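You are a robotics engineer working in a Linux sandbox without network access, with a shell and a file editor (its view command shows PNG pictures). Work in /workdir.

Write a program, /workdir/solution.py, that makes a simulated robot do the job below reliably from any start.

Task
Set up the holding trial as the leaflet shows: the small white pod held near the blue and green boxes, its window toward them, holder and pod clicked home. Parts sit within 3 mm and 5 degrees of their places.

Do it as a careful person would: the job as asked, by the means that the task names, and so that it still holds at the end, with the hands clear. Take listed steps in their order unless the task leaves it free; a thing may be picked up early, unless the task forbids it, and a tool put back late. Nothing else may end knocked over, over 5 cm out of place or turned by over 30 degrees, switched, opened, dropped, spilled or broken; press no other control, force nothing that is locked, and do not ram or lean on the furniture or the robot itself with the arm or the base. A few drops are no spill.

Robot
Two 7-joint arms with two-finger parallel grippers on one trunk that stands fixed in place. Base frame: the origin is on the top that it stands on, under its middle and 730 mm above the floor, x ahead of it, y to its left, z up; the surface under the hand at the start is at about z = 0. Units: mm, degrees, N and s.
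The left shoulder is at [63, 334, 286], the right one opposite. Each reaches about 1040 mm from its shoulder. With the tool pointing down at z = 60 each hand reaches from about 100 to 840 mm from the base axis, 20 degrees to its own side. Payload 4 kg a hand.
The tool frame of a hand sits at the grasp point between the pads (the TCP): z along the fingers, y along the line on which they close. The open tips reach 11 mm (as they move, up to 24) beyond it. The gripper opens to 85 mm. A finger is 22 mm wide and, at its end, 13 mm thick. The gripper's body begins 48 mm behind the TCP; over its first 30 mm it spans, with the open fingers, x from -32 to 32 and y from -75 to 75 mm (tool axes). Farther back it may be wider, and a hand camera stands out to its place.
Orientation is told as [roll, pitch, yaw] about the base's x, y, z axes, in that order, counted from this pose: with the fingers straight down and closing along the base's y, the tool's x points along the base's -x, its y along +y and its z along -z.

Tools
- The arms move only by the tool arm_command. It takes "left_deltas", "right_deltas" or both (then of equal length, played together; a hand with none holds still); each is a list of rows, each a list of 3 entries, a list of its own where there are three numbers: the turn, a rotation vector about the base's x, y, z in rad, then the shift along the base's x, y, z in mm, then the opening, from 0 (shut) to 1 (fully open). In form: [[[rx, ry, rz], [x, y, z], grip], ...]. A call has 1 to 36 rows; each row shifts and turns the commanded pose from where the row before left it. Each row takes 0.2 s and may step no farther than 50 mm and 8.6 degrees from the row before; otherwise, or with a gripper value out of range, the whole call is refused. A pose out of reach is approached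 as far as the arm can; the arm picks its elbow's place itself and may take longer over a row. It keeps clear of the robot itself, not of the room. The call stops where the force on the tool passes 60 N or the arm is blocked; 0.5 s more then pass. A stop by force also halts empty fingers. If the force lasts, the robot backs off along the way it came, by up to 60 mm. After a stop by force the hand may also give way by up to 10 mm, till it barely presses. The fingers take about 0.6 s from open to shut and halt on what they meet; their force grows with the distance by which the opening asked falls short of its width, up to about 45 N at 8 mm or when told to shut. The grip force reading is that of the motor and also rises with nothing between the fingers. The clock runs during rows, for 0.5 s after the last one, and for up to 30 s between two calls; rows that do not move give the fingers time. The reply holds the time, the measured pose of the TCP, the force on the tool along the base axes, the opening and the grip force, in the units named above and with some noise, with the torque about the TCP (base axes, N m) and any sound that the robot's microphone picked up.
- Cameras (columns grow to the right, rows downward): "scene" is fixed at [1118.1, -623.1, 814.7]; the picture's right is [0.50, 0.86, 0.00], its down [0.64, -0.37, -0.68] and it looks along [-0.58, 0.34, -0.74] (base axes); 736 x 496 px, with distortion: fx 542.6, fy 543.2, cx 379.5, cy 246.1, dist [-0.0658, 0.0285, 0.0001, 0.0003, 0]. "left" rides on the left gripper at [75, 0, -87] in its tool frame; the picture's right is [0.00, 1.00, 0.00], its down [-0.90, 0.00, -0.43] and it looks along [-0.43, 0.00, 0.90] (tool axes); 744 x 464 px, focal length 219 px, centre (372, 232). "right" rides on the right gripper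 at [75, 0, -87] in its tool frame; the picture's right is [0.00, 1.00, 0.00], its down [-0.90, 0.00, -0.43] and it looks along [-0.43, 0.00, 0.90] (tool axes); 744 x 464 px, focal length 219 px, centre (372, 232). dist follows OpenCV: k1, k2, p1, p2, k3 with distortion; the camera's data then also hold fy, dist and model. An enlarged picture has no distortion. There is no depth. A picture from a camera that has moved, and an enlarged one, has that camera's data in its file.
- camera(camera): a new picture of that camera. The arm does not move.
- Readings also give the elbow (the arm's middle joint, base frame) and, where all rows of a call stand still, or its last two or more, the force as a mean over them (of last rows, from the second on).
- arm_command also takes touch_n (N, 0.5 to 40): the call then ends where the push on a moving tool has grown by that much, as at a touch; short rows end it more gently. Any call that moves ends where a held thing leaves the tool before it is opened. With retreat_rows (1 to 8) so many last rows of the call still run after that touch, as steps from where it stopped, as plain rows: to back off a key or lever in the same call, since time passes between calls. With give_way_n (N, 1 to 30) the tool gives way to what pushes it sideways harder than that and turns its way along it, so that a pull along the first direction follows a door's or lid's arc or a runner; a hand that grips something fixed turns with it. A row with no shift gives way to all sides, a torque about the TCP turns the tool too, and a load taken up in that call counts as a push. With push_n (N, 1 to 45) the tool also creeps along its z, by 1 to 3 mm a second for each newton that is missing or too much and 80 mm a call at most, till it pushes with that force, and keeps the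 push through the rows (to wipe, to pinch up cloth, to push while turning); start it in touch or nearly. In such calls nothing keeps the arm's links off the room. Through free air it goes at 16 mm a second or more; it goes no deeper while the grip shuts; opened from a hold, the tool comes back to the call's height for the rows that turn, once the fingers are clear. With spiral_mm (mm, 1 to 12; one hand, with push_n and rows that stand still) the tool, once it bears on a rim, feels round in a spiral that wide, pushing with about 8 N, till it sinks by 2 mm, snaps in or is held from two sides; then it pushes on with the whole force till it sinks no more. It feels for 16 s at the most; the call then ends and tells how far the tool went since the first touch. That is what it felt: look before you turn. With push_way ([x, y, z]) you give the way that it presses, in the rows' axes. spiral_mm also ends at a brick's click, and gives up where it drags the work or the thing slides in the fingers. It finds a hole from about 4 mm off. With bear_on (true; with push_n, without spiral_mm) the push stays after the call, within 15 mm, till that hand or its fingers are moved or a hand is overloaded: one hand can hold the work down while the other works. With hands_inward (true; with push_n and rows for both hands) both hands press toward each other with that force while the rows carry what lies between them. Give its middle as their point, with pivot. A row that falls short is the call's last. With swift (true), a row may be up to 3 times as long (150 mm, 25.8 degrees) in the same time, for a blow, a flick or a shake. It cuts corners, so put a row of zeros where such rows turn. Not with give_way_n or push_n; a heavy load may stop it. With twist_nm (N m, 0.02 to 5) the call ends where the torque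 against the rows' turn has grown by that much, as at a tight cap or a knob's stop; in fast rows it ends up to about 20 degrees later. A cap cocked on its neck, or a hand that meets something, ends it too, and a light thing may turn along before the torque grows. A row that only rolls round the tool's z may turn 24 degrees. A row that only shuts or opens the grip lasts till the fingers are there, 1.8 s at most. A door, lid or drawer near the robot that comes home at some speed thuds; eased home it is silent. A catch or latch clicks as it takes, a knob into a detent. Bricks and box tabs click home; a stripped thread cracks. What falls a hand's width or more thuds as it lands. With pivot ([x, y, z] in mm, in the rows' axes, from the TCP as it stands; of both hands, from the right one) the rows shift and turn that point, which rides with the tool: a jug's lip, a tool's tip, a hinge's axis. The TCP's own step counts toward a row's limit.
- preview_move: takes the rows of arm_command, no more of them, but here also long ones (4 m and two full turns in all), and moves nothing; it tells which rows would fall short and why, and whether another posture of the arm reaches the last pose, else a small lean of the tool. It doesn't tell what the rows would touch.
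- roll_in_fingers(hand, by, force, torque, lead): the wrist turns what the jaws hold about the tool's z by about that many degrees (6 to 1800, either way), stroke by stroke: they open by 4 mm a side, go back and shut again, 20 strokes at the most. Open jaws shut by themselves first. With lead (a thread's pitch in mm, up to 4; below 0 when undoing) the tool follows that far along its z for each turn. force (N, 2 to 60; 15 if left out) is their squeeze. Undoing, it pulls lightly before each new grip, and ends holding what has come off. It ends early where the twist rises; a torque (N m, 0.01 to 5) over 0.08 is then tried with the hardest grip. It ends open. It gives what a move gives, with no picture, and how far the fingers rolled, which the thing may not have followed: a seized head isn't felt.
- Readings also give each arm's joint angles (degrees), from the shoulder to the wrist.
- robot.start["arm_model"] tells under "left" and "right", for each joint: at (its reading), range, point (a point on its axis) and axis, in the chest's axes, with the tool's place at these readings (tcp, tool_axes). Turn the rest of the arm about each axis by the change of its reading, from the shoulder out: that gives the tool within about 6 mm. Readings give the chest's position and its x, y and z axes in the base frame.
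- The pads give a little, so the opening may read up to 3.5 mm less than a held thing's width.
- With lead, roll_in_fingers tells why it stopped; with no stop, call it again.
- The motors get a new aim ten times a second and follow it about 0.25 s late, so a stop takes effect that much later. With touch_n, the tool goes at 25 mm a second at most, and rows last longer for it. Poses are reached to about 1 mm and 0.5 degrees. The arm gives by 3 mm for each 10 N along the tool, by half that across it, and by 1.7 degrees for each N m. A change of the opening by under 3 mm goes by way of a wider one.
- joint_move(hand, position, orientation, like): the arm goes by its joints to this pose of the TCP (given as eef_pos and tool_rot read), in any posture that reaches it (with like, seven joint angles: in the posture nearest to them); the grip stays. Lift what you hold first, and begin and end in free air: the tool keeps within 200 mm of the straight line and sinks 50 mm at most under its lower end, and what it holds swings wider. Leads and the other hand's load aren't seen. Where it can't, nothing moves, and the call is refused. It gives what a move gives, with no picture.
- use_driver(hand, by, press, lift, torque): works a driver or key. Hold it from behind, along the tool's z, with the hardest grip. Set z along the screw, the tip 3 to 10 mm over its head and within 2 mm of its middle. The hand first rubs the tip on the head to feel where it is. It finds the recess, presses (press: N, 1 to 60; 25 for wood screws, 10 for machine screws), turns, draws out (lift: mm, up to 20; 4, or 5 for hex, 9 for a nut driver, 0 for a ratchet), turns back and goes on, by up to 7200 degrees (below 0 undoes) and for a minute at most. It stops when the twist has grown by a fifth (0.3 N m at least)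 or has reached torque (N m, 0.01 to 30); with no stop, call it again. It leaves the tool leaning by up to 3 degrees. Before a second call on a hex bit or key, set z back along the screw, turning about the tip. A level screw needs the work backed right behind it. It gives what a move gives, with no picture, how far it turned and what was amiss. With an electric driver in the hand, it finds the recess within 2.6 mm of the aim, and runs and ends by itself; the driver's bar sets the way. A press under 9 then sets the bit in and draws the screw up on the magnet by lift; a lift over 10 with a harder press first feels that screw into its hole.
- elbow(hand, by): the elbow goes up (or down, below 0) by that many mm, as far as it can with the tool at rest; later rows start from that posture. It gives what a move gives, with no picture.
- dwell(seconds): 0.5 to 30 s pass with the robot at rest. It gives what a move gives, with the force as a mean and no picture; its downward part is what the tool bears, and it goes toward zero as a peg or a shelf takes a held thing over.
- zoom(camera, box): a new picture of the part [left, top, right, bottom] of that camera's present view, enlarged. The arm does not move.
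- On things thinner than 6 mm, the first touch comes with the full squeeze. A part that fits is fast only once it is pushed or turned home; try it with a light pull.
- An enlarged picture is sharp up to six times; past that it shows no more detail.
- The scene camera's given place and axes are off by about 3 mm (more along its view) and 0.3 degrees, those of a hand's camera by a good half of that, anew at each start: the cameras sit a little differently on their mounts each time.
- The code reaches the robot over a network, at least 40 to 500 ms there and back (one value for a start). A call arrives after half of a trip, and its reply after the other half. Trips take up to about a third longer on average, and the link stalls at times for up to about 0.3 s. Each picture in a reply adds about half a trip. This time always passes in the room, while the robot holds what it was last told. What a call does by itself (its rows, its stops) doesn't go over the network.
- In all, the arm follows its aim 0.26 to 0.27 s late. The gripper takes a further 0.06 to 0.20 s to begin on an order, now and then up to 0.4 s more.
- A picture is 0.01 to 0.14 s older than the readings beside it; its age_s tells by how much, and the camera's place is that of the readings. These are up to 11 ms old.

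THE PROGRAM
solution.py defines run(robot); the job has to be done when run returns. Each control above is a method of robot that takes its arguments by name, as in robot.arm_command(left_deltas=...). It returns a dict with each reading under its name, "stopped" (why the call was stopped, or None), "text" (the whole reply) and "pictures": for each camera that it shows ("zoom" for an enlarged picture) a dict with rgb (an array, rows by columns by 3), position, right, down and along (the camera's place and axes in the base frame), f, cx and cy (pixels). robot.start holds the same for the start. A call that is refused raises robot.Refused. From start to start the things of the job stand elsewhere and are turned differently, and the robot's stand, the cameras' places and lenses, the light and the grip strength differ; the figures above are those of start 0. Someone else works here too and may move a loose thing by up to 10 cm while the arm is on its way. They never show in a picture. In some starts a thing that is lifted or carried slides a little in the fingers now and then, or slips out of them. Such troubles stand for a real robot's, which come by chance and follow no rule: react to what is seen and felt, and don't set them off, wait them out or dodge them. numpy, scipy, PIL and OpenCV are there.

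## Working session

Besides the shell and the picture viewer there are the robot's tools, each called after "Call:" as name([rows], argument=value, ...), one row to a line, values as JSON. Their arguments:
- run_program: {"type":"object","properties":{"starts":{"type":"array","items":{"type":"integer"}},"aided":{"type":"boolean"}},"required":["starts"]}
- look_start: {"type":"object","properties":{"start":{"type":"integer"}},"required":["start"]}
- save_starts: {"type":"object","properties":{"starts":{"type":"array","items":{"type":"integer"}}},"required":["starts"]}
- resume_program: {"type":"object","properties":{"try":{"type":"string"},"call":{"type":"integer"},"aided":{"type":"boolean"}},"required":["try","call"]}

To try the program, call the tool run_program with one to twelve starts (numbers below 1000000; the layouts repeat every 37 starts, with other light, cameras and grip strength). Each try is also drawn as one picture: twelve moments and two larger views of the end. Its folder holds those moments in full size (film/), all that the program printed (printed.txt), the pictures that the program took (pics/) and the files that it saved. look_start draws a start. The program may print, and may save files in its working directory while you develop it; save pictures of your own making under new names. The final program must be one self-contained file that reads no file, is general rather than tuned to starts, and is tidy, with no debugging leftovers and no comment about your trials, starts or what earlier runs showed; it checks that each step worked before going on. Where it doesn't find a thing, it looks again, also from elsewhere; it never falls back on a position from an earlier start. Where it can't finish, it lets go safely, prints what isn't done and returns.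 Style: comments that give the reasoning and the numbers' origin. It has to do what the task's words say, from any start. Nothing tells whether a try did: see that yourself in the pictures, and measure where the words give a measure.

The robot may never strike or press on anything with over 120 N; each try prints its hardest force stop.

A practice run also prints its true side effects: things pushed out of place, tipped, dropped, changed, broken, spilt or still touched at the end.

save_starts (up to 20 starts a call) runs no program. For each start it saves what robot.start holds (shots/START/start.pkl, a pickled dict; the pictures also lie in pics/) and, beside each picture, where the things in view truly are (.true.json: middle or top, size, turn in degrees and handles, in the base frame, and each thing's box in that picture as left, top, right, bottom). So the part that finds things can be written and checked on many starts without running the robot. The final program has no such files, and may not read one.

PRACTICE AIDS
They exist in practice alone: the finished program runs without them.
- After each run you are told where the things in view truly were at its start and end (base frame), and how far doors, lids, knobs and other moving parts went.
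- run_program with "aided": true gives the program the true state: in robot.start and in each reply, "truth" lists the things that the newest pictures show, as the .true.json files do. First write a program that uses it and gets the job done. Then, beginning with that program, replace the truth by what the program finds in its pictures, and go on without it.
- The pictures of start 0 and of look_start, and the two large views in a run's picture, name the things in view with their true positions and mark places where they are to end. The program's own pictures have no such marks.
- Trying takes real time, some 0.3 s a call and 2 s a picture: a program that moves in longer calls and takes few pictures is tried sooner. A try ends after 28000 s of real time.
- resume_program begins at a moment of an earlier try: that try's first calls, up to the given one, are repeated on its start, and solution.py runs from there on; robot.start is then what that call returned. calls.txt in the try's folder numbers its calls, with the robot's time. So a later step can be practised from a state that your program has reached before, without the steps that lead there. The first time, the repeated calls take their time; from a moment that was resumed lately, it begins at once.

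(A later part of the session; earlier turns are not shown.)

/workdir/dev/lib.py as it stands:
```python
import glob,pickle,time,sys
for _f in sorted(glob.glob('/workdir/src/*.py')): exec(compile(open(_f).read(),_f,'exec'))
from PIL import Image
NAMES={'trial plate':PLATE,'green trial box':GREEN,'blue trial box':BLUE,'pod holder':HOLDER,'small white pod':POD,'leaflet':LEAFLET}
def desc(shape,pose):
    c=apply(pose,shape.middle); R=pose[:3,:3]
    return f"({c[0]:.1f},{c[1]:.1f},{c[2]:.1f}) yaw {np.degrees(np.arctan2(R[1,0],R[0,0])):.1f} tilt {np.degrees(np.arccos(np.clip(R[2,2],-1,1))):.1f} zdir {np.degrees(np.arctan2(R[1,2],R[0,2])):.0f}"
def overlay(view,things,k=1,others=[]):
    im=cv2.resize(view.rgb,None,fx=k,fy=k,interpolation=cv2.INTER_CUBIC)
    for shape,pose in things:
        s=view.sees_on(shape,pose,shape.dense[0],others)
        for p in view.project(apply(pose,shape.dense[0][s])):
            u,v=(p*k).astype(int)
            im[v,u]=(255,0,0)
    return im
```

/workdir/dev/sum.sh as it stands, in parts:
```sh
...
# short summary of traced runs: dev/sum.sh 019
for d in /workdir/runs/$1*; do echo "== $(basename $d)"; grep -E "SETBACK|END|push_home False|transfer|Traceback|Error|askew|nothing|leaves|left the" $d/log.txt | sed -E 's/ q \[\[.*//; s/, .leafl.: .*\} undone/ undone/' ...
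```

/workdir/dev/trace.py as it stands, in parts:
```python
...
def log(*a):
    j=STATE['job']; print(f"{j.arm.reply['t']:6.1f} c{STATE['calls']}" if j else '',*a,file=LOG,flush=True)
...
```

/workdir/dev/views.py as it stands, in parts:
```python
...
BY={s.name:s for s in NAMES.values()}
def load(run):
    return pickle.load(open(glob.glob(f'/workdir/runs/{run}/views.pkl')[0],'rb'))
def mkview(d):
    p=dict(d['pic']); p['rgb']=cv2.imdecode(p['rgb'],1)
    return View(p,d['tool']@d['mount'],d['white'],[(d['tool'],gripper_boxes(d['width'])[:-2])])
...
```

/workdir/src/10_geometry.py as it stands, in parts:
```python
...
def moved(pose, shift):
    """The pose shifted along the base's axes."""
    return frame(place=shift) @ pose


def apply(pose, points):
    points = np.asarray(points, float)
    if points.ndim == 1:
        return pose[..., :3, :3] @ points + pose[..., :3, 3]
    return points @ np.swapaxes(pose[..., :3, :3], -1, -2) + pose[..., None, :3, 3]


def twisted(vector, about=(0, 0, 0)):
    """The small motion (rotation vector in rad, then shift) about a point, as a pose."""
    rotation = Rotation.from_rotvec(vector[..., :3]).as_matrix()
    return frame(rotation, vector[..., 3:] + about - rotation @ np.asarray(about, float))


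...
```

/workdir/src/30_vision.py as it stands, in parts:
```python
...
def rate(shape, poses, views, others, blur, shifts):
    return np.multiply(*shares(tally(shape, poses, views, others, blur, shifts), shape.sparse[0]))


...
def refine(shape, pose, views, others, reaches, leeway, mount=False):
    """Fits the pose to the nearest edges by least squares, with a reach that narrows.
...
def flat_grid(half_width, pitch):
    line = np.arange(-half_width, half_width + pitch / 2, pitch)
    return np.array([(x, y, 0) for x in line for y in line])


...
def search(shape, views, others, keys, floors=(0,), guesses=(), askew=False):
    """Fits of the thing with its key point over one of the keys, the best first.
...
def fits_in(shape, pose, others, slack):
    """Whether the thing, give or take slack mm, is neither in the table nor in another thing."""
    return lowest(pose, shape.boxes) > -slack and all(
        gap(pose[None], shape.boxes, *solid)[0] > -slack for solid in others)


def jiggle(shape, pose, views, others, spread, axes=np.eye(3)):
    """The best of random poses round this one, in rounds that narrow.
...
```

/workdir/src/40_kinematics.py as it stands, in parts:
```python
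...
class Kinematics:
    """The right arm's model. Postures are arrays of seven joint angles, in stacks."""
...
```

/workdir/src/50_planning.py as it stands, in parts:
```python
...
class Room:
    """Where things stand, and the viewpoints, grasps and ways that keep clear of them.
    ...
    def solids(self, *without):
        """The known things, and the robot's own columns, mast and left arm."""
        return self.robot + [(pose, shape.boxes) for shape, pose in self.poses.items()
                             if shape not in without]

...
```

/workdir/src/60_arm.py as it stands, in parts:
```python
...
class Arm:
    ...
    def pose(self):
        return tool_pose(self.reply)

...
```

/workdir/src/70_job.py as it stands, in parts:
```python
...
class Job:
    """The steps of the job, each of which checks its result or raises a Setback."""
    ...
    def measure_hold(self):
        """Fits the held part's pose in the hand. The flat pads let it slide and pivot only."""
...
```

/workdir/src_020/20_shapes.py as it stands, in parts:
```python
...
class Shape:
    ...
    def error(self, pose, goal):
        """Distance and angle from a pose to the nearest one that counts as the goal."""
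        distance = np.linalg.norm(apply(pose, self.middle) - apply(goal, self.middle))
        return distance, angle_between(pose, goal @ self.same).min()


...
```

```bash
cd /workdir && for s in 42 68; do echo == $s; grep -vE "press aim|posture fix|search|overview|confirm|touch_n" runs/023_start$s/log.txt | sed -E 's/ q \[\[.*//' | cut -c1-190; done
```

```text
== 42
 124.7 c35 calibrated [ 74.04   1.87 -86.44] (590.4,-357.2,17.0) y135.0 t0.0 T(590, -357, 17) y135 t0
 124.7 c35 STEP green box
 156.0 c48   transfer w56 tilt 10->10 tip [ 0.  0. 21.] to (615.9,-382.7,30.1) y135.0 t0.0
 222.8 c79 STEP green box
 261.4 c91   transfer w56 tilt 10->10 tip [ 0.  0. 21.] to (615.9,-382.7,30.1) y135.0 t0.0
 293.9 c103     arm_command {} heard None stopped in row 3 : the held thing left the tool; the comma [745.7, -584.9, 70.8] w 0.1 
 296.1 c103 !! SETBACK in pick : stopped in row 3 (right hand): the held thing left the tool; the commanded pose is now the measured one
 344.6 c130 STEP green box
 382.6 c142   transfer w56 tilt 10->10 tip [ 0.  0. 21.] to (615.9,-382.7,30.1) y135.0 t0.0
 412.0 c155   hold v25 m0.83 change [ 0.2 -0.1 -0.5] [-0.  -0.3  0. ] (747.2,-586.2,50.3) y-41.9 t0.2 T(747, -586, 50) y-42 t0 5s
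 425.2 c159   hold v26 m0.76 change [ 0.1  0.  -0.1] [-0. -0.  0.] (613.7,-383.5,55.5) y134.8 t0.1 T(614, -384, 55) y135 t0 8s
 434.0 c164     arm_command {'push_n': 8, 'spiral_mm': 3} heard None stopped in row 3 : it sank and bears again, or is held fro [618.4, -385.7, 51.2] w 56.2 [1.3, 1.5, -6.9]
 439.1 c166   hold v28 m0.77 change [-0.4 -0.   0.3] [ 0. -1. -0.] (616.0,-383.4,30.2) y134.9 t0.8 T(616, -383, 30) y135 t0 9s
 439.1 c166   push_home True snapped False err place [0.7 0.8] F [0.0, 0.0, 0.5]
 447.5 c170 STEP blue box
 467.4 c181   transfer w44 tilt 0->1 tip [ 0.  0. 31.] to (607.1,-374.6,74.0) y135.0 t0.5
 492.4 c194   hold v33 m0.78 change [ 0.  -0.   0.2] [ 0.1 -0.2  0.1] (607.1,-647.4,61.0) y92.9 t0.9 T(607, -647, 61) y93 t0 4s
 499.6 c197   hold v34 m0.81 change [-0.  -0.1  0.1] [0.1 0.7 0.1] (607.4,-375.3,100.1) y135.0 t1.0 T(607, -375, 100) y135 t1 4s
 510.3 c203   hold v36 m0.77 change [ 0.1 -0.  -0. ] [ 0.  -0.6  0. ] (607.3,-375.1,74.3) y135.0 t0.2 T(607, -375, 74) y135 t1 3s
 510.3 c203   push_home True snapped False err place [0.9 0.2] F [0.0, 0.9, 0.9]
 518.0 c207 STEP holder
 541.0 c219   transfer w45 tilt 0->0 tip [ 0.  0. 71.] to (543.4,-310.2,72.5) y135.0 t0.0
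 567.5 c231   hold v41 m0.78 change [-0.1 -0.1 -0.4] [ 0.1 -0.1 -0.1] (314.3,-196.6,91.0) y42.5 t0.2 T(314, -196, 91) y43 t0 4s
 578.4 c235   hold v42 m0.75 change [0.1 0.1 2.7] [-0.1  0.3  0.1] (543.7,-310.0,105.2) y135.1 t0.2 T(544, -310, 105) y135 t0 3s
 589.0 c241   hold v44 m0.74 change [ 0.1 -0.1  0. ] [0.1 0.1 0. ] (543.3,-310.1,83.8) y135.1 t0.4 T(544, -310, 83) y135 t0 4s
 602.2 c252     arm_command {} heard snap None [544.5, -310.9, 112.4] w 44.9 
 604.4 c253   push_home True snapped True err place [1.1 0.3] F [-1.7, 0.4, -1.6]
 610.8 c257 STEP pod
 637.6 c270   transfer: none 1 0s
 637.6 c270   transfer w38 tilt 30->60 tip [-5.  0. 43.] to (481.8,-111.7,30.0) y-30.0 t0.0
 673.7 c283   hold v49 m0.62 change [-0.1 -0.2  0.1] [-0. -0.  0.] (337.6,-94.9,42.5) y63.4 t90.0 T(337, -95, 44) y107 t90 3s
 683.7 c285     arm_command {} heard None stopped in row 19 : the held thing left the tool; the comm [443.9, -95.1, 95.0] w 0.0 
 688.0 c285 !! SETBACK in carry : stopped in row 19 (right hand): the held thing left the tool; the commanded pose is now the measured one
 738.3 c312 STEP blue box
 780.3 c322 STEP holder
 799.3 c333   transfer w45 tilt 1->0 tip [ 0.  0. 71.] to (543.4,-310.2,72.5) y135.0 t0.0
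 816.8 c342     arm_command {} heard pop None [546.3, -311.0, 140.0] w 44.5 
 819.4 c344   hold v59 m0.73 change [0.1 0.  0.2] [-0.4  1.2  0. ] (545.3,-310.3,103.0) y134.9 t0.3 T(545, -310, 103) y135 t1 3s
 824.3 c347   hold v60 m0.76 change [-0.   0.1 -0. ] [-0.1 -0.  -0. ] (544.1,-309.7,107.5) y134.9 t0.3 T(544, -310, 107) y135 t1 2s
 832.5 c352     arm_command {'push_n': 8, 'spiral_mm': 3} heard None stopped in row 3 : it sank and bears again, or is held fro [545.6, -309.9, 114.8] w 44.5 [0.4, 0.8, -11.1]
 837.7 c354   hold v62 m0.75 change [-0.1  0.1 -0. ] [-0.2 -0.1 -0.1] (544.3,-309.4,78.2) y135.1 t1.1 T(544, -309, 78) y135 t1 3s
 847.6 c362     arm_command {} heard snap None [544.2, -311.2, 110.0] w 44.5 
 849.9 c363   push_home True snapped True err place [0.7 0.3] F [-0.1, 0.3, -2.2]
 856.5 c367 STEP pod
 881.8 c379   transfer: none 1 0s
 881.8 c379   transfer w28 tilt 1->0 tip [ 0.  4. 28.] to (409.8,-39.7,19.0) y-120.0 t90.0
 915.4 c392   hold v67 m0.71 change [-0.5  0.  -0.3] [0.  0.1 0. ] (510.8,-35.9,47.6) y-46.7 t90.4 T(511, -36, 49) y-47 t90 3s
 924.5 c396   hold v68 m0.69 change [ 0.6 -0.1  1.5] [ 0.1  0.4 -0. ] (411.0,-40.2,37.0) y-119.8 t89.6 T(411, -40, 37) y-120 t90 3s
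 935.2 c400 STEP pod
 958.9 c412   transfer w28 tilt 61->30 tip [-0. -1. 50.] to (543.6,-310.5,122.0) y135.2 t0.3
 989.1 c425   hold v72 m0.58 change [-0.7 -0.2  0.4] [ 0.  -0.6 -0. ] (409.9,-39.3,47.6) y-119.7 t90.3 T(410, -39, 49) y-120 t90 3s
 989.1 c426     arm_command {} heard thud stopped in row 9 : the held thing left the tool; the comma [444.3, -59.9, 208.5] w 0.0 
 993.5 c426 !! SETBACK in carry : stopped in row 9 (right hand): the held thing left the tool; the commanded pose is now the measured one
1043.3 c453 STEP blue box
1090.2 c463 STEP holder
1109.5 c474 STEP pod
1151.8 c492   transfer: none 1 0s
1151.8 c492   transfer w28 tilt 1->0 tip [ 0.  4. 28.] to (345.8,24.3,19.0) y-120.0 t90.0
1198.1 c507   hold v85 m0.69 change [ 0.3  0.2 -0.1] [ 0.  -0.5  0.1] (329.6,5.5,49.0) y20.9 t88.5 T(330, 6, 49) y20 t90 3s
1213.2 c512   hold v86 m0.77 change [-0.   0.   0.1] [ 0.1  0.  -0.2] (343.4,24.9,40.1) y-119.7 t90.0 T(343, 25, 40) y-120 t91 3s
1223.8 c516 STEP pod
1248.1 c529   transfer w28 tilt 59->30 tip [-0. -1. 50.] to (543.7,-310.6,122.1) y135.0 t0.2
1279.5 c542   hold v90 m0.65 change [-0.1 -0.2  0.2] [ 0.   0.1 -0.1] (343.0,24.8,48.1) y-119.6 t89.1 T(343, 25, 49) y-120 t90 3s
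1294.3 c547   hold v91 m0.66 change [-0.   0.2  0.1] [-0.   0.8  0.1] (544.7,-311.1,177.0) y135.0 t1.0 T(545, -311, 177) y135 t1 3s
1306.3 c552     arm_command {'push_n': 8, 'spiral_mm': 3} heard snap stopped in row 3 : it sank and bears again, or is held fro [554.9, -299.8, 162.3] w 28.0 [-0.4, 1.2, -13.7]
1311.2 c554   hold v93 m0.62 change [ 0.1 -0.1 -0.1] [-0.  -0.1 -0. ] (544.3,-310.0,122.2) y134.5 t0.9 T(545, -310, 122) y135 t1 3s
1318.5 c559   push_home True snapped True err place [0.5 0.3] F [-0.1, -0.5, 0.0]
1324.9 c563 STEP blue box
1350.1 c575 STEP pod
1372.8 c588 END {'green': ((616, -383, 30), 135.0, 0), 'blue ': ((607, -375, 74), 135.0, 0), 'holde': ((544, -310, 73), 136.0, 0), 'pod': ((544, -310, 122), 135.0, 0), 'leafl': ((291, -516, 
== 68
 129.0 c35 calibrated [ 76.22  -0.16 -89.46] (590.2,-357.0,17.0) y135.2 t0.0 T(590, -357, 17) y135 t0
 129.0 c35 STEP green box
 154.2 c47   transfer w28 tilt 11->10 tip [-28.  -0.  37.] to (615.8,-382.4,30.0) y135.2 t0.0
 187.7 c60   hold v11 m0.82 change [ 0.   0.  -0.6] [-0.1 -0.5  0.2] (793.8,-452.6,50.7) y66.0 t0.2 T(794, -453, 51) y66 t0 4s
 197.4 c64   hold v12 m0.83 change [ 0.3 -0.1  0.1] [-0.1 -0.1 -0.3] (615.5,-382.4,54.3) y135.2 t0.2 T(616, -383, 54) y135 t0 6s
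 209.1 c70   hold v14 m0.79 change [-0.1  0.  -0.3] [-0.1 -0.4 -0. ] (615.9,-382.5,30.4) y135.2 t0.6 T(616, -383, 30) y135 t0 6s
 209.1 c70   push_home True snapped False err place [0.5 0.6] F [-0.1, -0.1, -0.5]
 217.5 c74 STEP blue box
 248.8 c87   transfer w44 tilt 0->0 tip [ 0.  0. 31.] to (607.4,-374.3,74.1) y135.1 t0.2
 274.5 c100   hold v19 m0.84 change [ 0.2 -0.2  0.1] [-0.1 -0.2 -0. ] (701.8,-614.2,60.2) y43.8 t0.8 T(702, -614, 60) y44 t0 5s
 274.5 c101     arm_command {} heard None stopped in row 18 : the held thing left the tool; the comm [652.3, -491.4, 122.8] w 0.2 
 280.9 c101 !! SETBACK in carry : stopped in row 18 (right hand): the held thing left the tool; the commanded pose is now the measured one
 338.4 c129 STEP green box
 377.2 c141 STEP blue box
 399.2 c152   transfer w44 tilt 37->40 tip [ 1.  0. 17.] to (607.2,-374.5,73.7) y-44.5 t179.8
 434.0 c165   hold v29 m0.41 change [11.3 -0.2 19.7] [-0.1 20.6  0. ] (679.9,-473.7,42.5) y113.4 t122.3 T(679, -466, 41) y110 t47 8s
 447.2 c169   hold v30 m0.77 change [-0. -0.  0.] [-0. -0.  0.] (605.4,-373.7,98.0) y-44.2 t179.9 T(609, -378, 104) y-44 t11 7s
 459.2 c175   hold v32 m0.70 change [ 2.3 -0.  -0.7] [-0.1  3.7  0.1] (607.5,-374.5,74.2) y-44.3 t176.3 T(610, -377, 79) y-44 t11 5s
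 459.2 c175   push_home False snapped False err place [0.7 3.6] F [0.4, 1.7, 0.2]
 466.6 c179   hold v33 m0.71 change [-2.4  0.   0.8] [ 0.  -3.7 -0. ] (604.2,-372.1,96.9) y-44.4 t176.5 T(608, -377, 102) y-44 t7 3s
 478.1 c185   hold v35 m0.72 change [ 2.3  0.  -0.7] [-0.   3.6  0. ] (607.8,-374.5,73.8) y-44.4 t176.2 T(610, -377, 78) y-44 t11 6s
 478.1 c185   push_home False snapped False err place [0.9 3.7] F [-0.5, 0.2, 0.0]
 486.6 c190   hold v36 m0.70 change [-2.3 -0.1  0.8] [-0.  -3.6 -0. ] (604.6,-372.0,96.9) y-44.5 t176.6 T(609, -376, 103) y-44 t7 7s
 498.4 c196   hold v38 m0.71 change [ 2.4  0.1 -0.8] [-0.   3.7  0.1] (607.8,-374.8,74.0) y-44.7 t175.8 T(610, -377, 78) y-44 t11 5s
 498.4 c196   push_home False snapped False err place [1.1 4.1] F [0.1, 0.6, -0.3]
 506.9 c201   hold v39 m0.56 change [-0.  -0.  -0.1] [-0.  -0.   0.1] (606.0,-374.4,98.4) y-44.7 t179.7 T(608, -377, 102) y-44 t7 4s
 518.1 c207   hold v41 m0.65 change [ 0.  -0.  -0.1] [-0.  -0.   0.1] (606.6,-373.4,75.2) y-44.8 t179.8 T(609, -376, 79) y-44 t7 5s
 518.1 c207   push_home True snapped False err place [1.4 0.2] F [0.4, 0.5, -0.1]
 526.6 c211 STEP blue box
 550.7 c223   transfer w50 tilt 11->0 tip [ 0.  0. 31.] to (607.2,-374.5,73.7) y-44.5 t179.8
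 573.9 c234     arm_command {} heard None stopped in row 3 : the held thing left the tool; the comma [606.7, -370.5, 135.5] w 0.0 
 576.6 c234 !! SETBACK in pick : stopped in row 3 (right hand): the held thing left the tool; the commanded pose is now the measured one
 627.3 c260 STEP green box
 683.8 c278 STEP blue box
 721.3 c289   transfer w50 tilt 0->1 tip [ 0.  0. 31.] to (607.5,-373.8,73.9) y135.4 t1.0
 755.9 c302   hold v56 m0.81 change [-0.2 -0.2 -0.2] [-0.4 -0.2  0.1] (630.2,-392.3,112.6) y134.7 t0.7 T(630, -392, 112) y-45 t0 3s
 761.5 c305   hold v57 m0.83 change [-0.  -0.   0.1] [-0.1 -0.  -0. ] (606.7,-373.6,99.9) y135.5 t0.8 T(607, -373, 100) y-44 t1 3s
 773.1 c311   hold v59 m0.78 change [ 0.1 -0.  -0.1] [ 0.   0.1 -0. ] (606.9,-374.1,74.8) y135.5 t0.8 T(607, -373, 75) y-44 t1 3s
 773.1 c311   push_home True snapped False err place [0.8 0.8] F [-0.1, 0.0, 1.1]
 781.5 c315 STEP holder
 806.0 c327   transfer: none 1 0s
 806.0 c327   transfer w35 tilt 24->60 tip [ 0.  3. 79.] to (354.1,-24.0,56.5) y60.0 t0.0
 832.1 c337 !! SETBACK in check_grip : the holder is not squarely between the fingers
 885.6 c364 STEP blue box
 917.4 c376 STEP holder
 941.1 c388   transfer: none 1 0s
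 941.1 c388   transfer w35 tilt 24->60 tip [ 0.  3. 79.] to (346.1,-176.0,56.5) y60.0 t0.0
 972.0 c401   hold v73 m0.40 change [0.3 0.3 0.1] [-0.   0.1  0.1] (416.1,-296.0,50.9) y-139.2 t83.6 T(416, -296, 50) y-139 t84 3s
 985.0 c405   hold v74 m0.36 change [-0.1 -0.1  0.2] [ 0.1 -0.3 -0.2] (347.3,-177.2,77.6) y60.1 t0.5 T(347, -177, 77) y59 t0 3s
 996.7 c409 STEP holder
1018.0 c420   transfer w45 tilt 0->0 tip [ 0.  0. 71.] to (543.0,-310.2,72.5) y135.2 t0.0
1056.5 c433   hold v78 m0.74 change [-0.   0.1 -0.2] [-0.5  0.   0.1] (346.7,-177.8,90.3) y59.3 t0.2 T(347, -177, 90) y59 t0 3s
1065.8 c436   hold v79 m0.75 change [ 0.  -0.1 -0.1] [ 0. -0. -0.] (543.2,-309.9,108.6) y135.4 t0.0 T(543, -310, 108) y136 t0 3s
1077.6 c442   hold v81 m0.74 change [-0.   0.1 -0.1] [-0.2 -0.1 -0. ] (543.5,-310.3,83.0) y135.4 t0.2 T(543, -310, 82) y136 t0 5s
1092.8 c453     arm_command {} heard snap None [543.3, -310.7, 110.7] w 44.8 
1095.5 c454   push_home True snapped True err place [1.2 0.2] F [-1.1, 0.9, -3.0]
1102.7 c458 STEP pod
1129.6 c471   transfer w38 tilt 0->0 tip [-10.  -0.  28.] to (543.6,-310.3,121.9) y135.5 t0.4
1160.4 c484   hold v86 m0.78 change [ 0.  -0.2  0.3] [-0.1 -0.1  0.1] (484.2,-125.0,63.9) y-18.5 t0.5 T(484, -125, 64) y-19 t0 4s
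1176.1 c489   hold v87 m0.70 change [-0.1 -0.   2.4] [-0.1 -3.2  0. ] (541.2,-310.2,174.4) y135.3 t3.0 T(542, -310, 174) y135 t3 3s
1192.7 c496   hold v89 m0.61 change [-0. -0. -0.] [-0.  -0.1  0.1] (543.5,-310.0,123.1) y135.4 t0.1 T(543, -310, 123) y135 t0 4s
1200.8 c501   push_home True snapped True err place [1.1 0.3] F [2.9, 0.4, 0.4]
1207.8 c505 STEP blue box
1230.9 c517 STEP pod
1256.0 c529 END {'green': ((616, -382, 30), 135.0, 0), 'blue ': ((607, -374, 74), -44.0, 0), 'holde': ((543, -310, 73), 136.0, 0), 'pod': ((543, -310, 123), 135.0, 0), 'leafl': ((339, -521, 
```

```bash
cd /workdir && grep -E "v2[5-9]|v3[0-2]|v4[1-5]" runs/023_start68/log.txt | cut -c1-220; cat dev/views.py; OMP_NUM_THREADS=1 python3 dev/views.py 023_start68 28 29 30 32 42 45
```

```text
 422.9 c159   confirm blue  v28 m0.80 iv0.30 moved [0.7 1.5] (682.9,-469.4,33.9) y135.3 t102.1 T(683, -470, 34) y135 t78
 434.0 c165   hold v29 m0.41 change [11.3 -0.2 19.7] [-0.1 20.6  0. ] (679.9,-473.7,42.5) y113.4 t122.3 T(679, -466, 41) y110 t47 8s
 447.2 c169   hold v30 m0.77 change [-0. -0.  0.] [-0. -0.  0.] (605.4,-373.7,98.0) y-44.2 t179.9 T(609, -378, 104) y-44 t11 7s
 450.4 c171   confirm green v31 m0.44 iv0.09 moved [0. 0.] (615.9,-382.9,29.8) y135.5 t0.2 T(616, -383, 30) y135 t0
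 459.2 c175   hold v32 m0.70 change [ 2.3 -0.  -0.7] [-0.1  3.7  0.1] (607.5,-374.5,74.2) y-44.3 t176.3 T(610, -377, 79) y-44 t11 5s
 518.1 c207   hold v41 m0.65 change [ 0.  -0.  -0.1] [-0.  -0.   0.1] (606.6,-373.4,75.2) y-44.8 t179.8 T(609, -376, 79) y-44 t7 5s
 526.6 c211   confirm blue  v42 m0.56 iv0.30 moved [2.4 0.5] (609.2,-375.9,73.9) y-44.8 t179.8 T(607, -375, 78) y-44 t11
 565.8 c230   confirm blue  v45 m0.82 iv0.38 moved [0.6 0.4] (607.5,-374.4,77.9) y-44.5 t169.3 T(607, -375, 78) y-44 t11
exec(open('/workdir/dev/lib.py').read())
BY={s.name:s for s in NAMES.values()}
def load(run):
    return pickle.load(open(glob.glob(f'/workdir/runs/{run}/views.pkl')[0],'rb'))
def mkview(d):
    p=dict(d['pic']); p['rgb']=cv2.imdecode(p['rgb'],1)
    return View(p,d['tool']@d['mount'],d['white'],[(d['tool'],gripper_boxes(d['width'])[:-2])])
def things(d):
    t=[(BY[k],p) for k,p in d['poses'].items()]
    if d['held'] and d['held'] not in d['poses']: t.append((BY[d['held']],d['tool']@d['hold']))
    return t
def draw(d,th=None):
    v=mkview(d); th=things(d) if th is None else th; im=v.rgb.copy()
    for sh,p in th:
        oth=[(q,s.boxes) for s,q in th if s is not sh]
        s=v.sees_on(sh,p,sh.dense[0],oth)
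        for x in v.project(apply(p,sh.dense[0][s])):
            cv2.circle(im,(int(x[0]),int(x[1])),1,(255,0,0),-1)
    return im
if __name__=='__main__':
    D=load(sys.argv[1]); ims=[]
    for i in sys.argv[2:]:
        raw=i.endswith('r'); i=int(i.rstrip('r'))
        im=mkview(D['views'][i]).rgb.copy() if raw else draw(D['views'][i])
        im=cv2.resize(im,(744,464)); cv2.putText(im,str(i),(5,25),0,0.8,(255,0,255),2); ims.append(im)
    while len(ims)%2: ims.append(ims[0]*0)
    Image.fromarray(np.vstack([np.hstack(ims[k:k+2]) for k in range(0,len(ims),2)])).save('/workdir/v.png')
```

View /workdir/v.png

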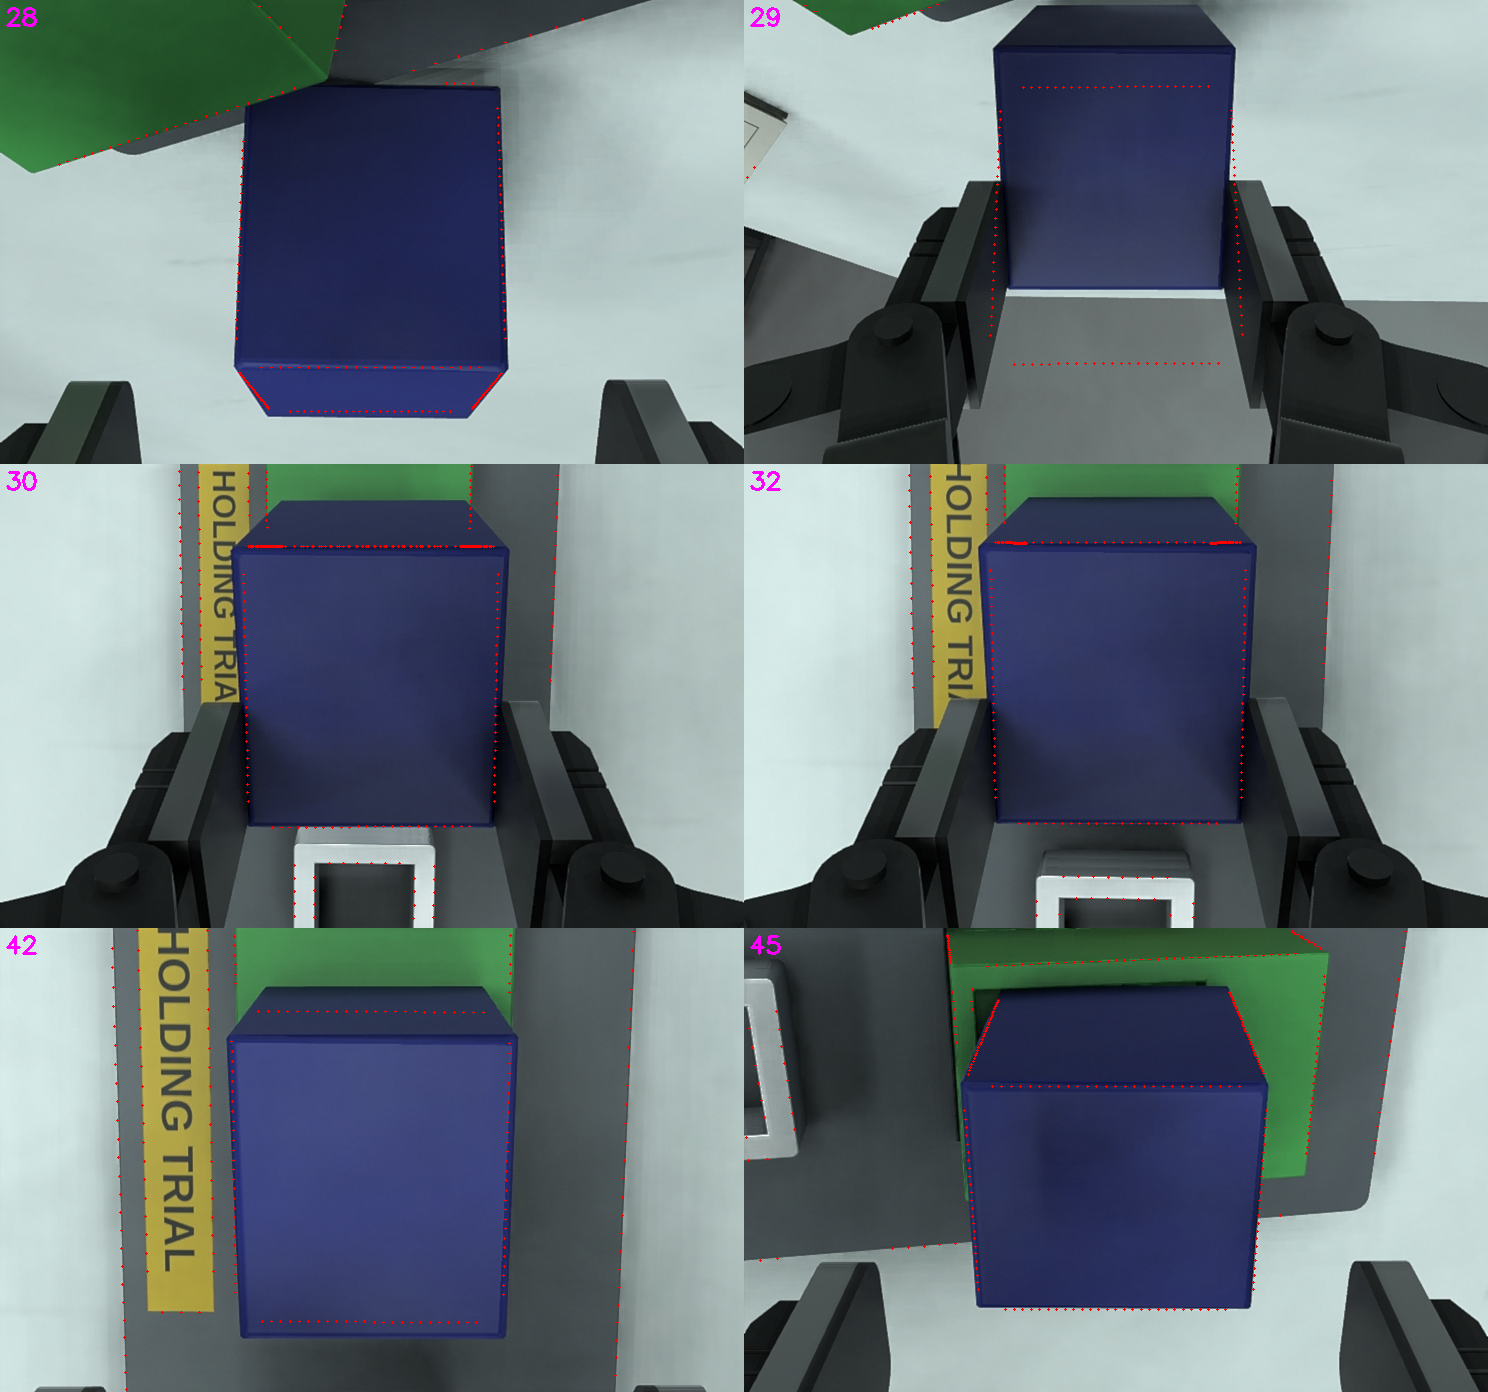

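```bash
cd /workdir && cat dev/lib.py; cat dev/h7.py; ls dev
```

```text
import glob,pickle,time,sys
for _f in sorted(glob.glob('/workdir/src/*.py')): exec(compile(open(_f).read(),_f,'exec'))
from PIL import Image
NAMES={'trial plate':PLATE,'green trial box':GREEN,'blue trial box':BLUE,'pod holder':HOLDER,'small white pod':POD,'leaflet':LEAFLET}
def desc(shape,pose):
    c=apply(pose,shape.middle); R=pose[:3,:3]
    return f"({c[0]:.1f},{c[1]:.1f},{c[2]:.1f}) yaw {np.degrees(np.arctan2(R[1,0],R[0,0])):.1f} tilt {np.degrees(np.arccos(np.clip(R[2,2],-1,1))):.1f} zdir {np.degrees(np.arctan2(R[1,2],R[0,2])):.0f}"
def overlay(view,things,k=1,others=[]):
    im=cv2.resize(view.rgb,None,fx=k,fy=k,interpolation=cv2.INTER_CUBIC)
    for shape,pose in things:
        s=view.sees_on(shape,pose,shape.dense[0],others)
        for p in view.project(apply(pose,shape.dense[0][s])):
            u,v=(p*k).astype(int)
            im[v,u]=(255,0,0)
    return im
# collects all in-hand candidate fits with their scores and errors against truth
exec(open('/workdir/dev/views.py').read().split("if __name__")[0])
class A: pass
out=[]
_F=Fit
for run in sys.argv[1:]:
  D=load(run); V=D['views']
  for i,d in enumerate(V):
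    if not d['held'] or d['held'] in d['poses']: continue
    if V[i-1]['held'] and abs(V[i-1]['tool']-d['tool']).max()<1.5 and V[i-1]['call']==d['call']-2: continue
    if d['held'] not in d['truth']: continue
    j=Job.__new__(Job); j.arm=A(); j.arm.pose=d['tool']; j.arm.width=d['width']; v=mkview(d); j.arm.look=lambda p=None: v
    j.room=Room(Kinematics(D['start'])); j.room.poses.update({BY[k]:p for k,p in d['poses'].items()}); j.poses=j.room.poses
    j.held=sh=BY[d['held']]; j.hold=d['hold']; j.span=d['width']; t=d['truth'][d['held']]; cands=[]
    def Fit(shape,pose,views,others):
        f=_F(shape,pose,views,others)
        c=[x.item() for x in tally(shape,pose[None],views,others,0.4,dense=True)]
        tl=np.degrees(np.arccos(pose[2,2])); dt=min(abs(tl-t['tilt']),abs(180-tl-t['tilt']))
        cands.append(dict(c=c,n=len(shape.dense[0]),sp=shape.spacing,slide=sh.error(pose,d['tool']@d['hold']),err=np.linalg.norm(apply(pose,sh.middle)-t['centre']),dt=dt,ok=fits_in(sh,pose,others,4)))
        return f
    try: j.measure_hold()
    except Setback as e: pass
    out.append((run,i,sh.name,cands))
pickle.dump(out,open('/tmp/h7_%s.pkl'%sys.argv[1],'wb'))
aid.py
b1.py
c1.py
d2.py
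dims.py
dims2.py
g1.py
h1.py
h2.py
h3.py
h4.py
h5.py
h6.py
h7.py
k1.py
l1.py
lg.py
lib.py
o1.py
p1.py
sum.sh
t1.py
t2.py
t3.py
t4.py
trace.py
v1.py
views.py
x1.py
x2.py
x3.py
x4.py
x5.py
x6.py
x7.py
xlib.py
z1.py
```

```bash
cd /workdir && cat > dev/holdstat.py <<'E'
import re,glob,sys,numpy as np
n=0;bad=[]
for pat in sys.argv[1:]:
  for f in sorted(glob.glob(f'/workdir/runs/{pat}*/log.txt')):
    part=None
    for l in open(f):
        if 'STEP' in l: part=l.split('STEP')[1].strip()
        m=re.search(r'hold v(\d+) m([\d.]+) change .* \(([-\d.]+),([-\d.]+),([-\d.]+)\) y([-\d.]+) t([\d.]+) T\((-?\d+), (-?\d+), (-?\d+)\) y(-?\d+) t(\d+)',l)
        if m:
            g=list(map(float,m.groups())); e=np.linalg.norm(np.array(g[2:5])-g[7:10]); dt=min(abs(g[6]-g[11]),abs(180-g[6]-g[11]))
            n+=1
            if e>2.6 or dt>3: bad.append(f"{f.split('/')[3]} {part} v{int(g[0])} m{g[1]} err {e:.1f} dt {dt:.1f}")
print(n,len(bad)); print('\n'.join(bad))
E
python3 dev/holdstat.py 021 022 023
```

```text
509 12
021_start9 holder v42 m0.72 err 3.7 dt 5.7
021_start9 holder v44 m0.77 err 2.9 dt 1.1
021_start9 holder v45 m0.63 err 2.6 dt 5.7
023_start68 blue box v29 m0.41 err 7.9 dt 10.7
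023_start68 blue box v30 m0.77 err 8.2 dt 10.9
023_start68 blue box v32 m0.7 err 6.0 dt 7.3
023_start68 blue box v33 m0.71 err 8.0 dt 3.5
023_start68 blue box v35 m0.72 err 5.4 dt 7.2
023_start68 blue box v36 m0.7 err 8.5 dt 3.6
023_start68 blue box v38 m0.71 err 5.1 dt 6.8
023_start68 blue box v39 m0.56 err 4.9 dt 6.7
023_start68 blue box v41 m0.65 err 5.2 dt 6.8
```

```bash
cd /workdir && cat > dev/h8.py <<'E'
exec(open('/workdir/dev/views.py').read().split("if __name__")[0])
class A: pass
run=sys.argv[1]; D=load(run); V=D['views']
_F=Fit
def go(i,hold):
    d=V[i]
    j=Job.__new__(Job); j.arm=A(); j.arm.pose=d['tool']; j.arm.width=d['width']; v=mkview(d); j.arm.look=lambda p=None: v
    j.room=Room(Kinematics(D['start'])); j.room.poses.update({BY[k]:p for k,p in d['poses'].items()}); j.poses=j.room.poses
    j.held=sh=BY[d['held']]; j.hold=hold; j.span=d['width']; t=d['truth'][d['held']]; c=[]
    global Fit
    def Fit(shape,pose,views,others):
        f=_F(shape,pose,views,others); tl=np.degrees(np.arccos(pose[2,2])); dt=min(abs(tl-t['tilt']),abs(180-tl-t['tilt']))
        c.append(f"[es{f.edge_share:.2f} m{f.match:.2f} e{f.evidence:.0f} slide{np.round(sh.error(pose,d['tool']@hold))} err{np.linalg.norm(apply(pose,sh.middle)-t['centre']):.0f} dt{dt:.0f}]"); return f
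    try: j.measure_hold()
    except Setback as e: print(e)
    print(i,'\n   '.join(c),'\n  -> err',np.linalg.norm(apply(d['tool']@j.hold,sh.middle)-t['centre']).round(1)); return j.hold
ids=list(map(int,sys.argv[2:])); h=V[ids[0]]['hold']
for i in ids: h=go(i,h)
E
OMP_NUM_THREADS=1 python3 dev/h8.py 023_start68 29 30 32
```

```text
29 [es0.23 m0.11 e-17 slide[0. 0.] err24 dt31]
   [es0.36 m0.18 e13 slide[ 7. 11.] err20 dt20]
   [es0.61 m0.26 e63 slide[12.  1.] err12 dt32]
   [es0.60 m0.26 e61 slide[12.  1.] err13 dt32]
   [es0.81 m0.43 e125 slide[20. 21.] err6 dt11]
   [es0.70 m0.30 e88 slide[14.  3.] err16 dt34] 
  -> err 15.7
30 [es0.52 m0.25 e45 slide[0. 0.] err16 dt12]
   [es0.67 m0.32 e84 slide[1. 2.] err16 dt14]
   [es0.55 m0.27 e52 slide[19.  2.] err16 dt10]
   [es0.54 m0.26 e51 slide[19.  2.] err16 dt10]
   [es0.69 m0.65 e129 slide[12. 27.] err6 dt7]
   [es0.55 m0.27 e54 slide[19.  2.] err16 dt10] 
  -> err 16.4
32 [es0.62 m0.30 e70 slide[0. 0.] err16 dt14]
   [es0.67 m0.32 e81 slide[2. 2.] err17 dt16]
   [es0.68 m0.33 e87 slide[3. 4.] err16 dt10]
   [es0.60 m0.29 e66 slide[1. 1.] err16 dt13]
   [es0.64 m0.61 e117 slide[16.  4.] err14 dt10]
   [es0.82 m0.71 e133 slide[14. 33.] err6 dt3] 
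  -> err 16.8
```

```bash
cd /workdir && python3 - <<'E'
import re,glob,numpy as np
for f in sorted(glob.glob('/workdir/runs/02[0-3]*/log.txt')):
    part=None
    for l in open(f):
        if 'STEP' in l: part=l.split('STEP')[1].strip()
        m=re.search(r'hold v(\d+) m([\d.]+) change \[(.*?)\] \[(.*?)\]',l)
        if m:
            a=np.array(m[3].split(),float); b=np.array(m[4].split(),float)
            if np.linalg.norm(a)>3 or np.linalg.norm(b)>4: print(f.split('/')[3],part,'v'+m[1],m[2],a,b)
E
```

```text
020_start14 blue box v20 0.82 [ 0.3 -0.   6.4] [ 0.1  1.1 -0. ]
020_start28 pod v51 0.31 [-1.4 -1.   2.8] [-0.1  0.8  0.1]
020_start3 holder v79 0.73 [ 1.9 -0.2 -9.8] [ 0.5  2.8 -0. ]
020_start32 green box v12 0.75 [ 0.2 -0.   3.8] [ 0.1  0.8 -0.1]
020_start32 pod v58 0.72 [ 0.8 -0.1  5.9] [ 0.   4.3 -0. ]
020_start5 holder v35 0.74 [-0.2  0.1  4.6] [-0.  -0.3  0.1]
020_start5 pod v44 0.43 [-1.8 -0.1  4.3] [ 0.  -1.2 -0. ]
020_start5 pod v49 0.71 [ 0.3 -0.   3.1] [ 0.  -3.3  0.1]
021_start14 blue box v20 0.83 [0.  0.  5.3] [0.1 1.4 0.1]
021_start14 holder v31 0.70 [-0.2 -0.   3.5] [-0.  -0.1  0. ]
021_start32 green box v11 0.84 [-0.1  0.   5.8] [0.  0.9 0. ]
021_start32 pod v65 0.64 [ 0.2 -0.   7.4] [-0.1 -2.6  0.1]
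021_start9 holder v42 0.72 [-3.5  0.1  1.8] [-0.  -6.8  0.1]
021_start9 holder v44 0.77 [-5.3  0.  -1.8] [ 0.1 -2.1 -0.2]
021_start9 holder v47 0.73 [ 2.3 -0.4 -1.1] [ 0.3  4.2 -0.3]
022_start16 blue box v20 0.80 [-0.6  0.   4.6] [ 0.  -0.3 -0. ]
022_start16 holder v28 0.74 [-0.3 -0.1  7.5] [ 0.1 -0.1  0. ]
022_start19 blue box v20 0.83 [ 0.  -0.  10.2] [ 0.   0.9 -0. ]
022_start23 green box v19 0.79 [ 0.1 -0.   6.6] [ 0.  -0.   0.1]
022_start23 holder v35 0.77 [ 0.1 -0.   3.1] [-0.3 -0.2  0. ]
023_start40 pod v35 0.73 [-0.2  0.2  6.4] [-0. -1.  0.]
023_start68 blue box v29 0.41 [11.3 -0.2 19.7] [-0.1 20.6  0. ]
023_start69 blue box v20 0.84 [0.2 0.  5.4] [0.1 1.  0. ]
023_start69 pod v36 0.68 [ 0.1 -0.1  4.9] [0.1 6.4 0. ]
```

```bash
cd /workdir && cat > dev/h9.py <<'E'
# in-hand benchmark: real priors and synthetic slides; old search vs grid search. Stores all candidates.
exec(open('/workdir/dev/views.py').read().split("if __name__")[0])
import os
rng=np.random.default_rng(1)
def cands_old(part,before,tool,views,others,loose):
    tries=[]
    for size in (1,1,3,3):
        tries.append(jiggle(part,before,views,others,(0,4*size,0,3*size,0,3*size),tool[:3,:3]))
    return tries
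def cands_new(part,before,tool,views,others,loose):
    angles=np.arange(-36,37,3); spins=np.outer(np.radians(angles),np.r_[tool[:3,1],0,0,0])
    poses=twisted(spins,apply(before,part.middle))@before
    shifts=flat_grid(24,2)@tool[:3,[0,2,1]].T
    scores=rate(part,poses,views,others,1.3,shifts)
    slide=abs(angles)[:,None]+np.linalg.norm(shifts,axis=1)
    scores=scores/(1+np.minimum(slide/90,0.4))
    out=[]
    for _ in range(5):
        a,s=np.unravel_index(scores.argmax(),scores.shape); out.append(moved(poses[a],shifts[s]))
        scores[np.hypot((angles-angles[a])[:,None],np.linalg.norm(shifts-shifts[s],axis=1))<7]=0
    return out
res=[]
for run in sys.argv[2:]:
  D=load(run); V=D['views']
  for i,d in enumerate(V):
    if not d['held'] or d['held'] in d['poses'] or d['held'] not in d['truth']: continue
    if V[i-1]['held'] and abs(V[i-1]['tool']-d['tool']).max()<1.5 and V[i-1]['call']==d['call']-2: continue
    room=Room(Kinematics(D['start'])); room.poses.update({BY[k]:p for k,p in d['poses'].items()})
    part=BY[d['held']]; t=d['truth'][d['held']]; tool=d['tool']; views=[mkview(d)]; others=room.solids()
    closing=abs(d['hold'][1,:3])>0.9
    loose=np.r_[np.where(closing,10,0.4),np.where(closing,0.5,10)]
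    for mode in ('real','small','big'):
        before=tool@d['hold']
        if mode!='real':
            k=1 if mode=='small' else 2.6
            v=np.r_[tool[:3,1]*np.radians(rng.normal()*4*k),tool[:3,:3]@(rng.normal()*2*k,0,-rng.uniform(2,8)*k)]
            before=twisted(v,apply(before,part.middle))@before
        def rec(guess,leeway):
            f=Fit(part,refine(part,guess,views,others,(2,1.2,0.8,0.6),leeway),views,others)
            tl=np.degrees(np.arccos(np.clip(f.pose[2,2],-1,1))); dt=min(abs(tl-t['tilt']),abs(180-tl-t['tilt']))
            return dict(es=f.edge_share,m=f.match,ev=f.evidence,iv=f.in_view,slide=sum(part.error(f.pose,before)),err=np.linalg.norm(apply(f.pose,part.middle)-t['centre']),dt=dt,ok=fits_in(part,f.pose,others,4))
        base=[rec(before,[0.4]*6),rec(before,loose)]
        t0=time.time(); old=[rec(g,loose) for g in cands_old(part,before,tool,views,others,loose)]; t1=time.time()
        new=[rec(g,loose) for g in cands_new(part,before,tool,views,others,loose)]
        res.append(dict(run=run,i=i,part=part.name,mode=mode,base=base,old=old,new=new,t=(t1-t0,time.time()-t1)))
pickle.dump(res,open(sys.argv[1],'wb'))
E
export OMP_NUM_THREADS=1; (time python3 dev/h9.py /tmp/h9a.pkl $(ls runs | grep -E "^023") ) > /tmp/a.txt 2>&1 &
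(time python3 dev/h9.py /tmp/h9b.pkl $(ls runs | grep -E "^021") ) > /tmp/b.txt 2>&1; wait; cat /tmp/a.txt /tmp/b.txt
```

```text
real	8m37.594s
user	8m26.885s
sys	0m6.908s

real	8m9.104s
user	7m52.389s
sys	0m11.478s
```

```bash
cd /workdir && cat > dev/h9s.py <<'E'
import pickle,numpy as np,collections
R=pickle.load(open('/tmp/h9a.pkl','rb'))+pickle.load(open('/tmp/h9b.pkl','rb'))
print(len(R),np.mean([r['t'] for r in R],0))
good=lambda c: c['err']<2.6 and c['dt']<3
def ev(key,score,show=False):
    out=collections.Counter(); n=collections.Counter(); bad=[]
    for r in R:
        cs=r['base']+sum((r[k] for k in key),[]); cs=[c for c in cs if c['ok']] or cs[:1]
        b=max(cs,key=score); n[r['mode']]+=1
        if not good(b): out[r['mode']]+=1; bad.append((r['mode'],r['run'],r['i'],r['part'],round(b['err'],1),round(b['dt'],1),round(b['m'],2),any(map(good,cs))))
        if not any(map(good,cs)): out[r['mode']+'_miss']+=1
    if show: print(*[b for b in bad if b[0]!='big'],sep='\n')
    return dict(sorted(out.items())),dict(n)
if __name__=='__main__':
  for key in (['old'],['new'],['old','new']):
    for name,s in dict(es=lambda c:c['es']/(1+min(c['slide']/90,.4)),m=lambda c:c['m']/(1+min(c['slide']/90,.4)),gm=lambda c:np.sqrt(max(c['es'],0)*max(c['m'],0))/(1+min(c['slide']/90,.4)),gm2=lambda c:np.sqrt(max(c['es'],0)*max(c['m'],0))/(1+min(c['slide']/90,.25)),gm3=lambda c:np.sqrt(max(c['es'],0)*max(c['m'],0))/(1+min(c['slide']/150,.25))).items():
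        print(key,name,ev(key,s)[0])
  ev(['new'],lambda c:c['es']/(1+min(c['slide']/90,.4)),True)
E
python3 dev/h9s.py
```

```text
1074 [0.66784983 0.18144056]
['old'] es {'big': 46, 'big_miss': 42, 'real': 12, 'real_miss': 10, 'small': 33, 'small_miss': 29}
['old'] m {'big': 47, 'big_miss': 42, 'real': 15, 'real_miss': 10, 'small': 34, 'small_miss': 29}
['old'] gm {'big': 47, 'big_miss': 42, 'real': 13, 'real_miss': 10, 'small': 33, 'small_miss': 29}
['old'] gm2 {'big': 47, 'big_miss': 42, 'real': 13, 'real_miss': 10, 'small': 33, 'small_miss': 29}
['old'] gm3 {'big': 45, 'big_miss': 42, 'real': 14, 'real_miss': 10, 'small': 32, 'small_miss': 29}
['new'] es {'big': 48, 'big_miss': 34, 'real': 12, 'real_miss': 3, 'small': 15, 'small_miss': 7}
['new'] m {'big': 57, 'big_miss': 34, 'real': 16, 'real_miss': 3, 'small': 23, 'small_miss': 7}
['new'] gm {'big': 50, 'big_miss': 34, 'real': 14, 'real_miss': 3, 'small': 23, 'small_miss': 7}
['new'] gm2 {'big': 49, 'big_miss': 34, 'real': 14, 'real_miss': 3, 'small': 22, 'small_miss': 7}
['new'] gm3 {'big': 50, 'big_miss': 34, 'real': 17, 'real_miss': 3, 'small': 22, 'small_miss': 7}
['old', 'new'] es {'big': 35, 'big_miss': 21, 'real': 12, 'real_miss': 3, 'small': 16, 'small_miss': 6}
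['old', 'new'] m {'big': 43, 'big_miss': 21, 'real': 16, 'real_miss': 3, 'small': 24, 'small_miss': 6}
['old', 'new'] gm {'big': 38, 'big_miss': 21, 'real': 14, 'real_miss': 3, 'small': 22, 'small_miss': 6}
['old', 'new'] gm2 {'big': 37, 'big_miss': 21, 'real': 14, 'real_miss': 3, 'small': 22, 'small_miss': 6}
['old', 'new'] gm3 {'big': 36, 'big_miss': 21, 'real': 16, 'real_miss': 3, 'small': 22, 'small_miss': 6}
('small', '023_start37', 27, 'holder', np.float64(2.1), np.float64(4.8), np.float64(0.74), True)
('small', '023_start37', 43, 'pod', np.float64(6.7), np.float64(8.2), np.float64(0.55), True)
('small', '023_start42', 93, 'pod', np.float64(5.9), np.float64(1.9), np.float64(0.4), False)
('real', '023_start68', 29, 'blue box', np.float64(7.9), np.float64(10.7), np.float64(0.41), False)
('small', '023_start68', 29, 'blue box', np.float64(15.0), np.float64(32.2), np.float64(0.32), True)
('real', '023_start68', 30, 'blue box', np.float64(8.2), np.float64(10.9), np.float64(0.77), True)
('real', '023_start68', 32, 'blue box', np.float64(5.9), np.float64(7.3), np.float64(0.7), False)
('small', '023_start68', 32, 'blue box', np.float64(5.9), np.float64(7.3), np.float64(0.7), True)
('real', '023_start68', 33, 'blue box', np.float64(8.0), np.float64(3.5), np.float64(0.71), True)
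('real', '023_start68', 35, 'blue box', np.float64(5.4), np.float64(7.2), np.float64(0.72), True)
('small', '023_start68', 35, 'blue box', np.float64(5.4), np.float64(7.3), np.float64(0.73), False)
('real', '023_start68', 36, 'blue box', np.float64(8.5), np.float64(3.6), np.float64(0.7), True)
('real', '023_start68', 38, 'blue box', np.float64(5.0), np.float64(6.8), np.float64(0.71), False)
('small', '023_start68', 38, 'blue box', np.float64(5.0), np.float64(6.8), np.float64(0.71), False)
('real', '023_start68', 39, 'blue box', np.float64(7.3), np.float64(3.6), np.float64(0.71), True)
('real', '023_start68', 41, 'blue box', np.float64(5.2), np.float64(6.8), np.float64(0.65), True)
('small', '023_start68', 41, 'blue box', np.float64(5.4), np.float64(6.7), np.float64(0.64), True)
('small', '023_start70', 27, 'holder', np.float64(2.4), np.float64(4.0), np.float64(0.63), True)
('small', '021_start10', 40, 'pod', np.float64(2.5), np.float64(10.8), np.float64(0.57), False)
('small', '021_start32', 100, 'pod', np.float64(18.0), np.float64(6.4), np.float64(0.59), False)
('real', '021_start9', 42, 'holder', np.float64(3.8), np.float64(5.7), np.float64(0.72), True)
('small', '021_start9', 42, 'holder', np.float64(3.8), np.float64(5.7), np.float64(0.72), True)
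('real', '021_start9', 44, 'holder', np.float64(2.9), np.float64(1.1), np.float64(0.76), True)
('small', '021_start9', 44, 'holder', np.float64(2.9), np.float64(1.1), np.float64(0.76), False)
('real', '021_start9', 45, 'holder', np.float64(2.6), np.float64(5.7), np.float64(0.63), True)
('small', '021_start9', 45, 'holder', np.float64(3.4), np.float64(5.7), np.float64(0.67), True)
('small', '021_start9', 69, 'holder', np.float64(38.4), np.float64(32.3), np.float64(0.0), False)
```

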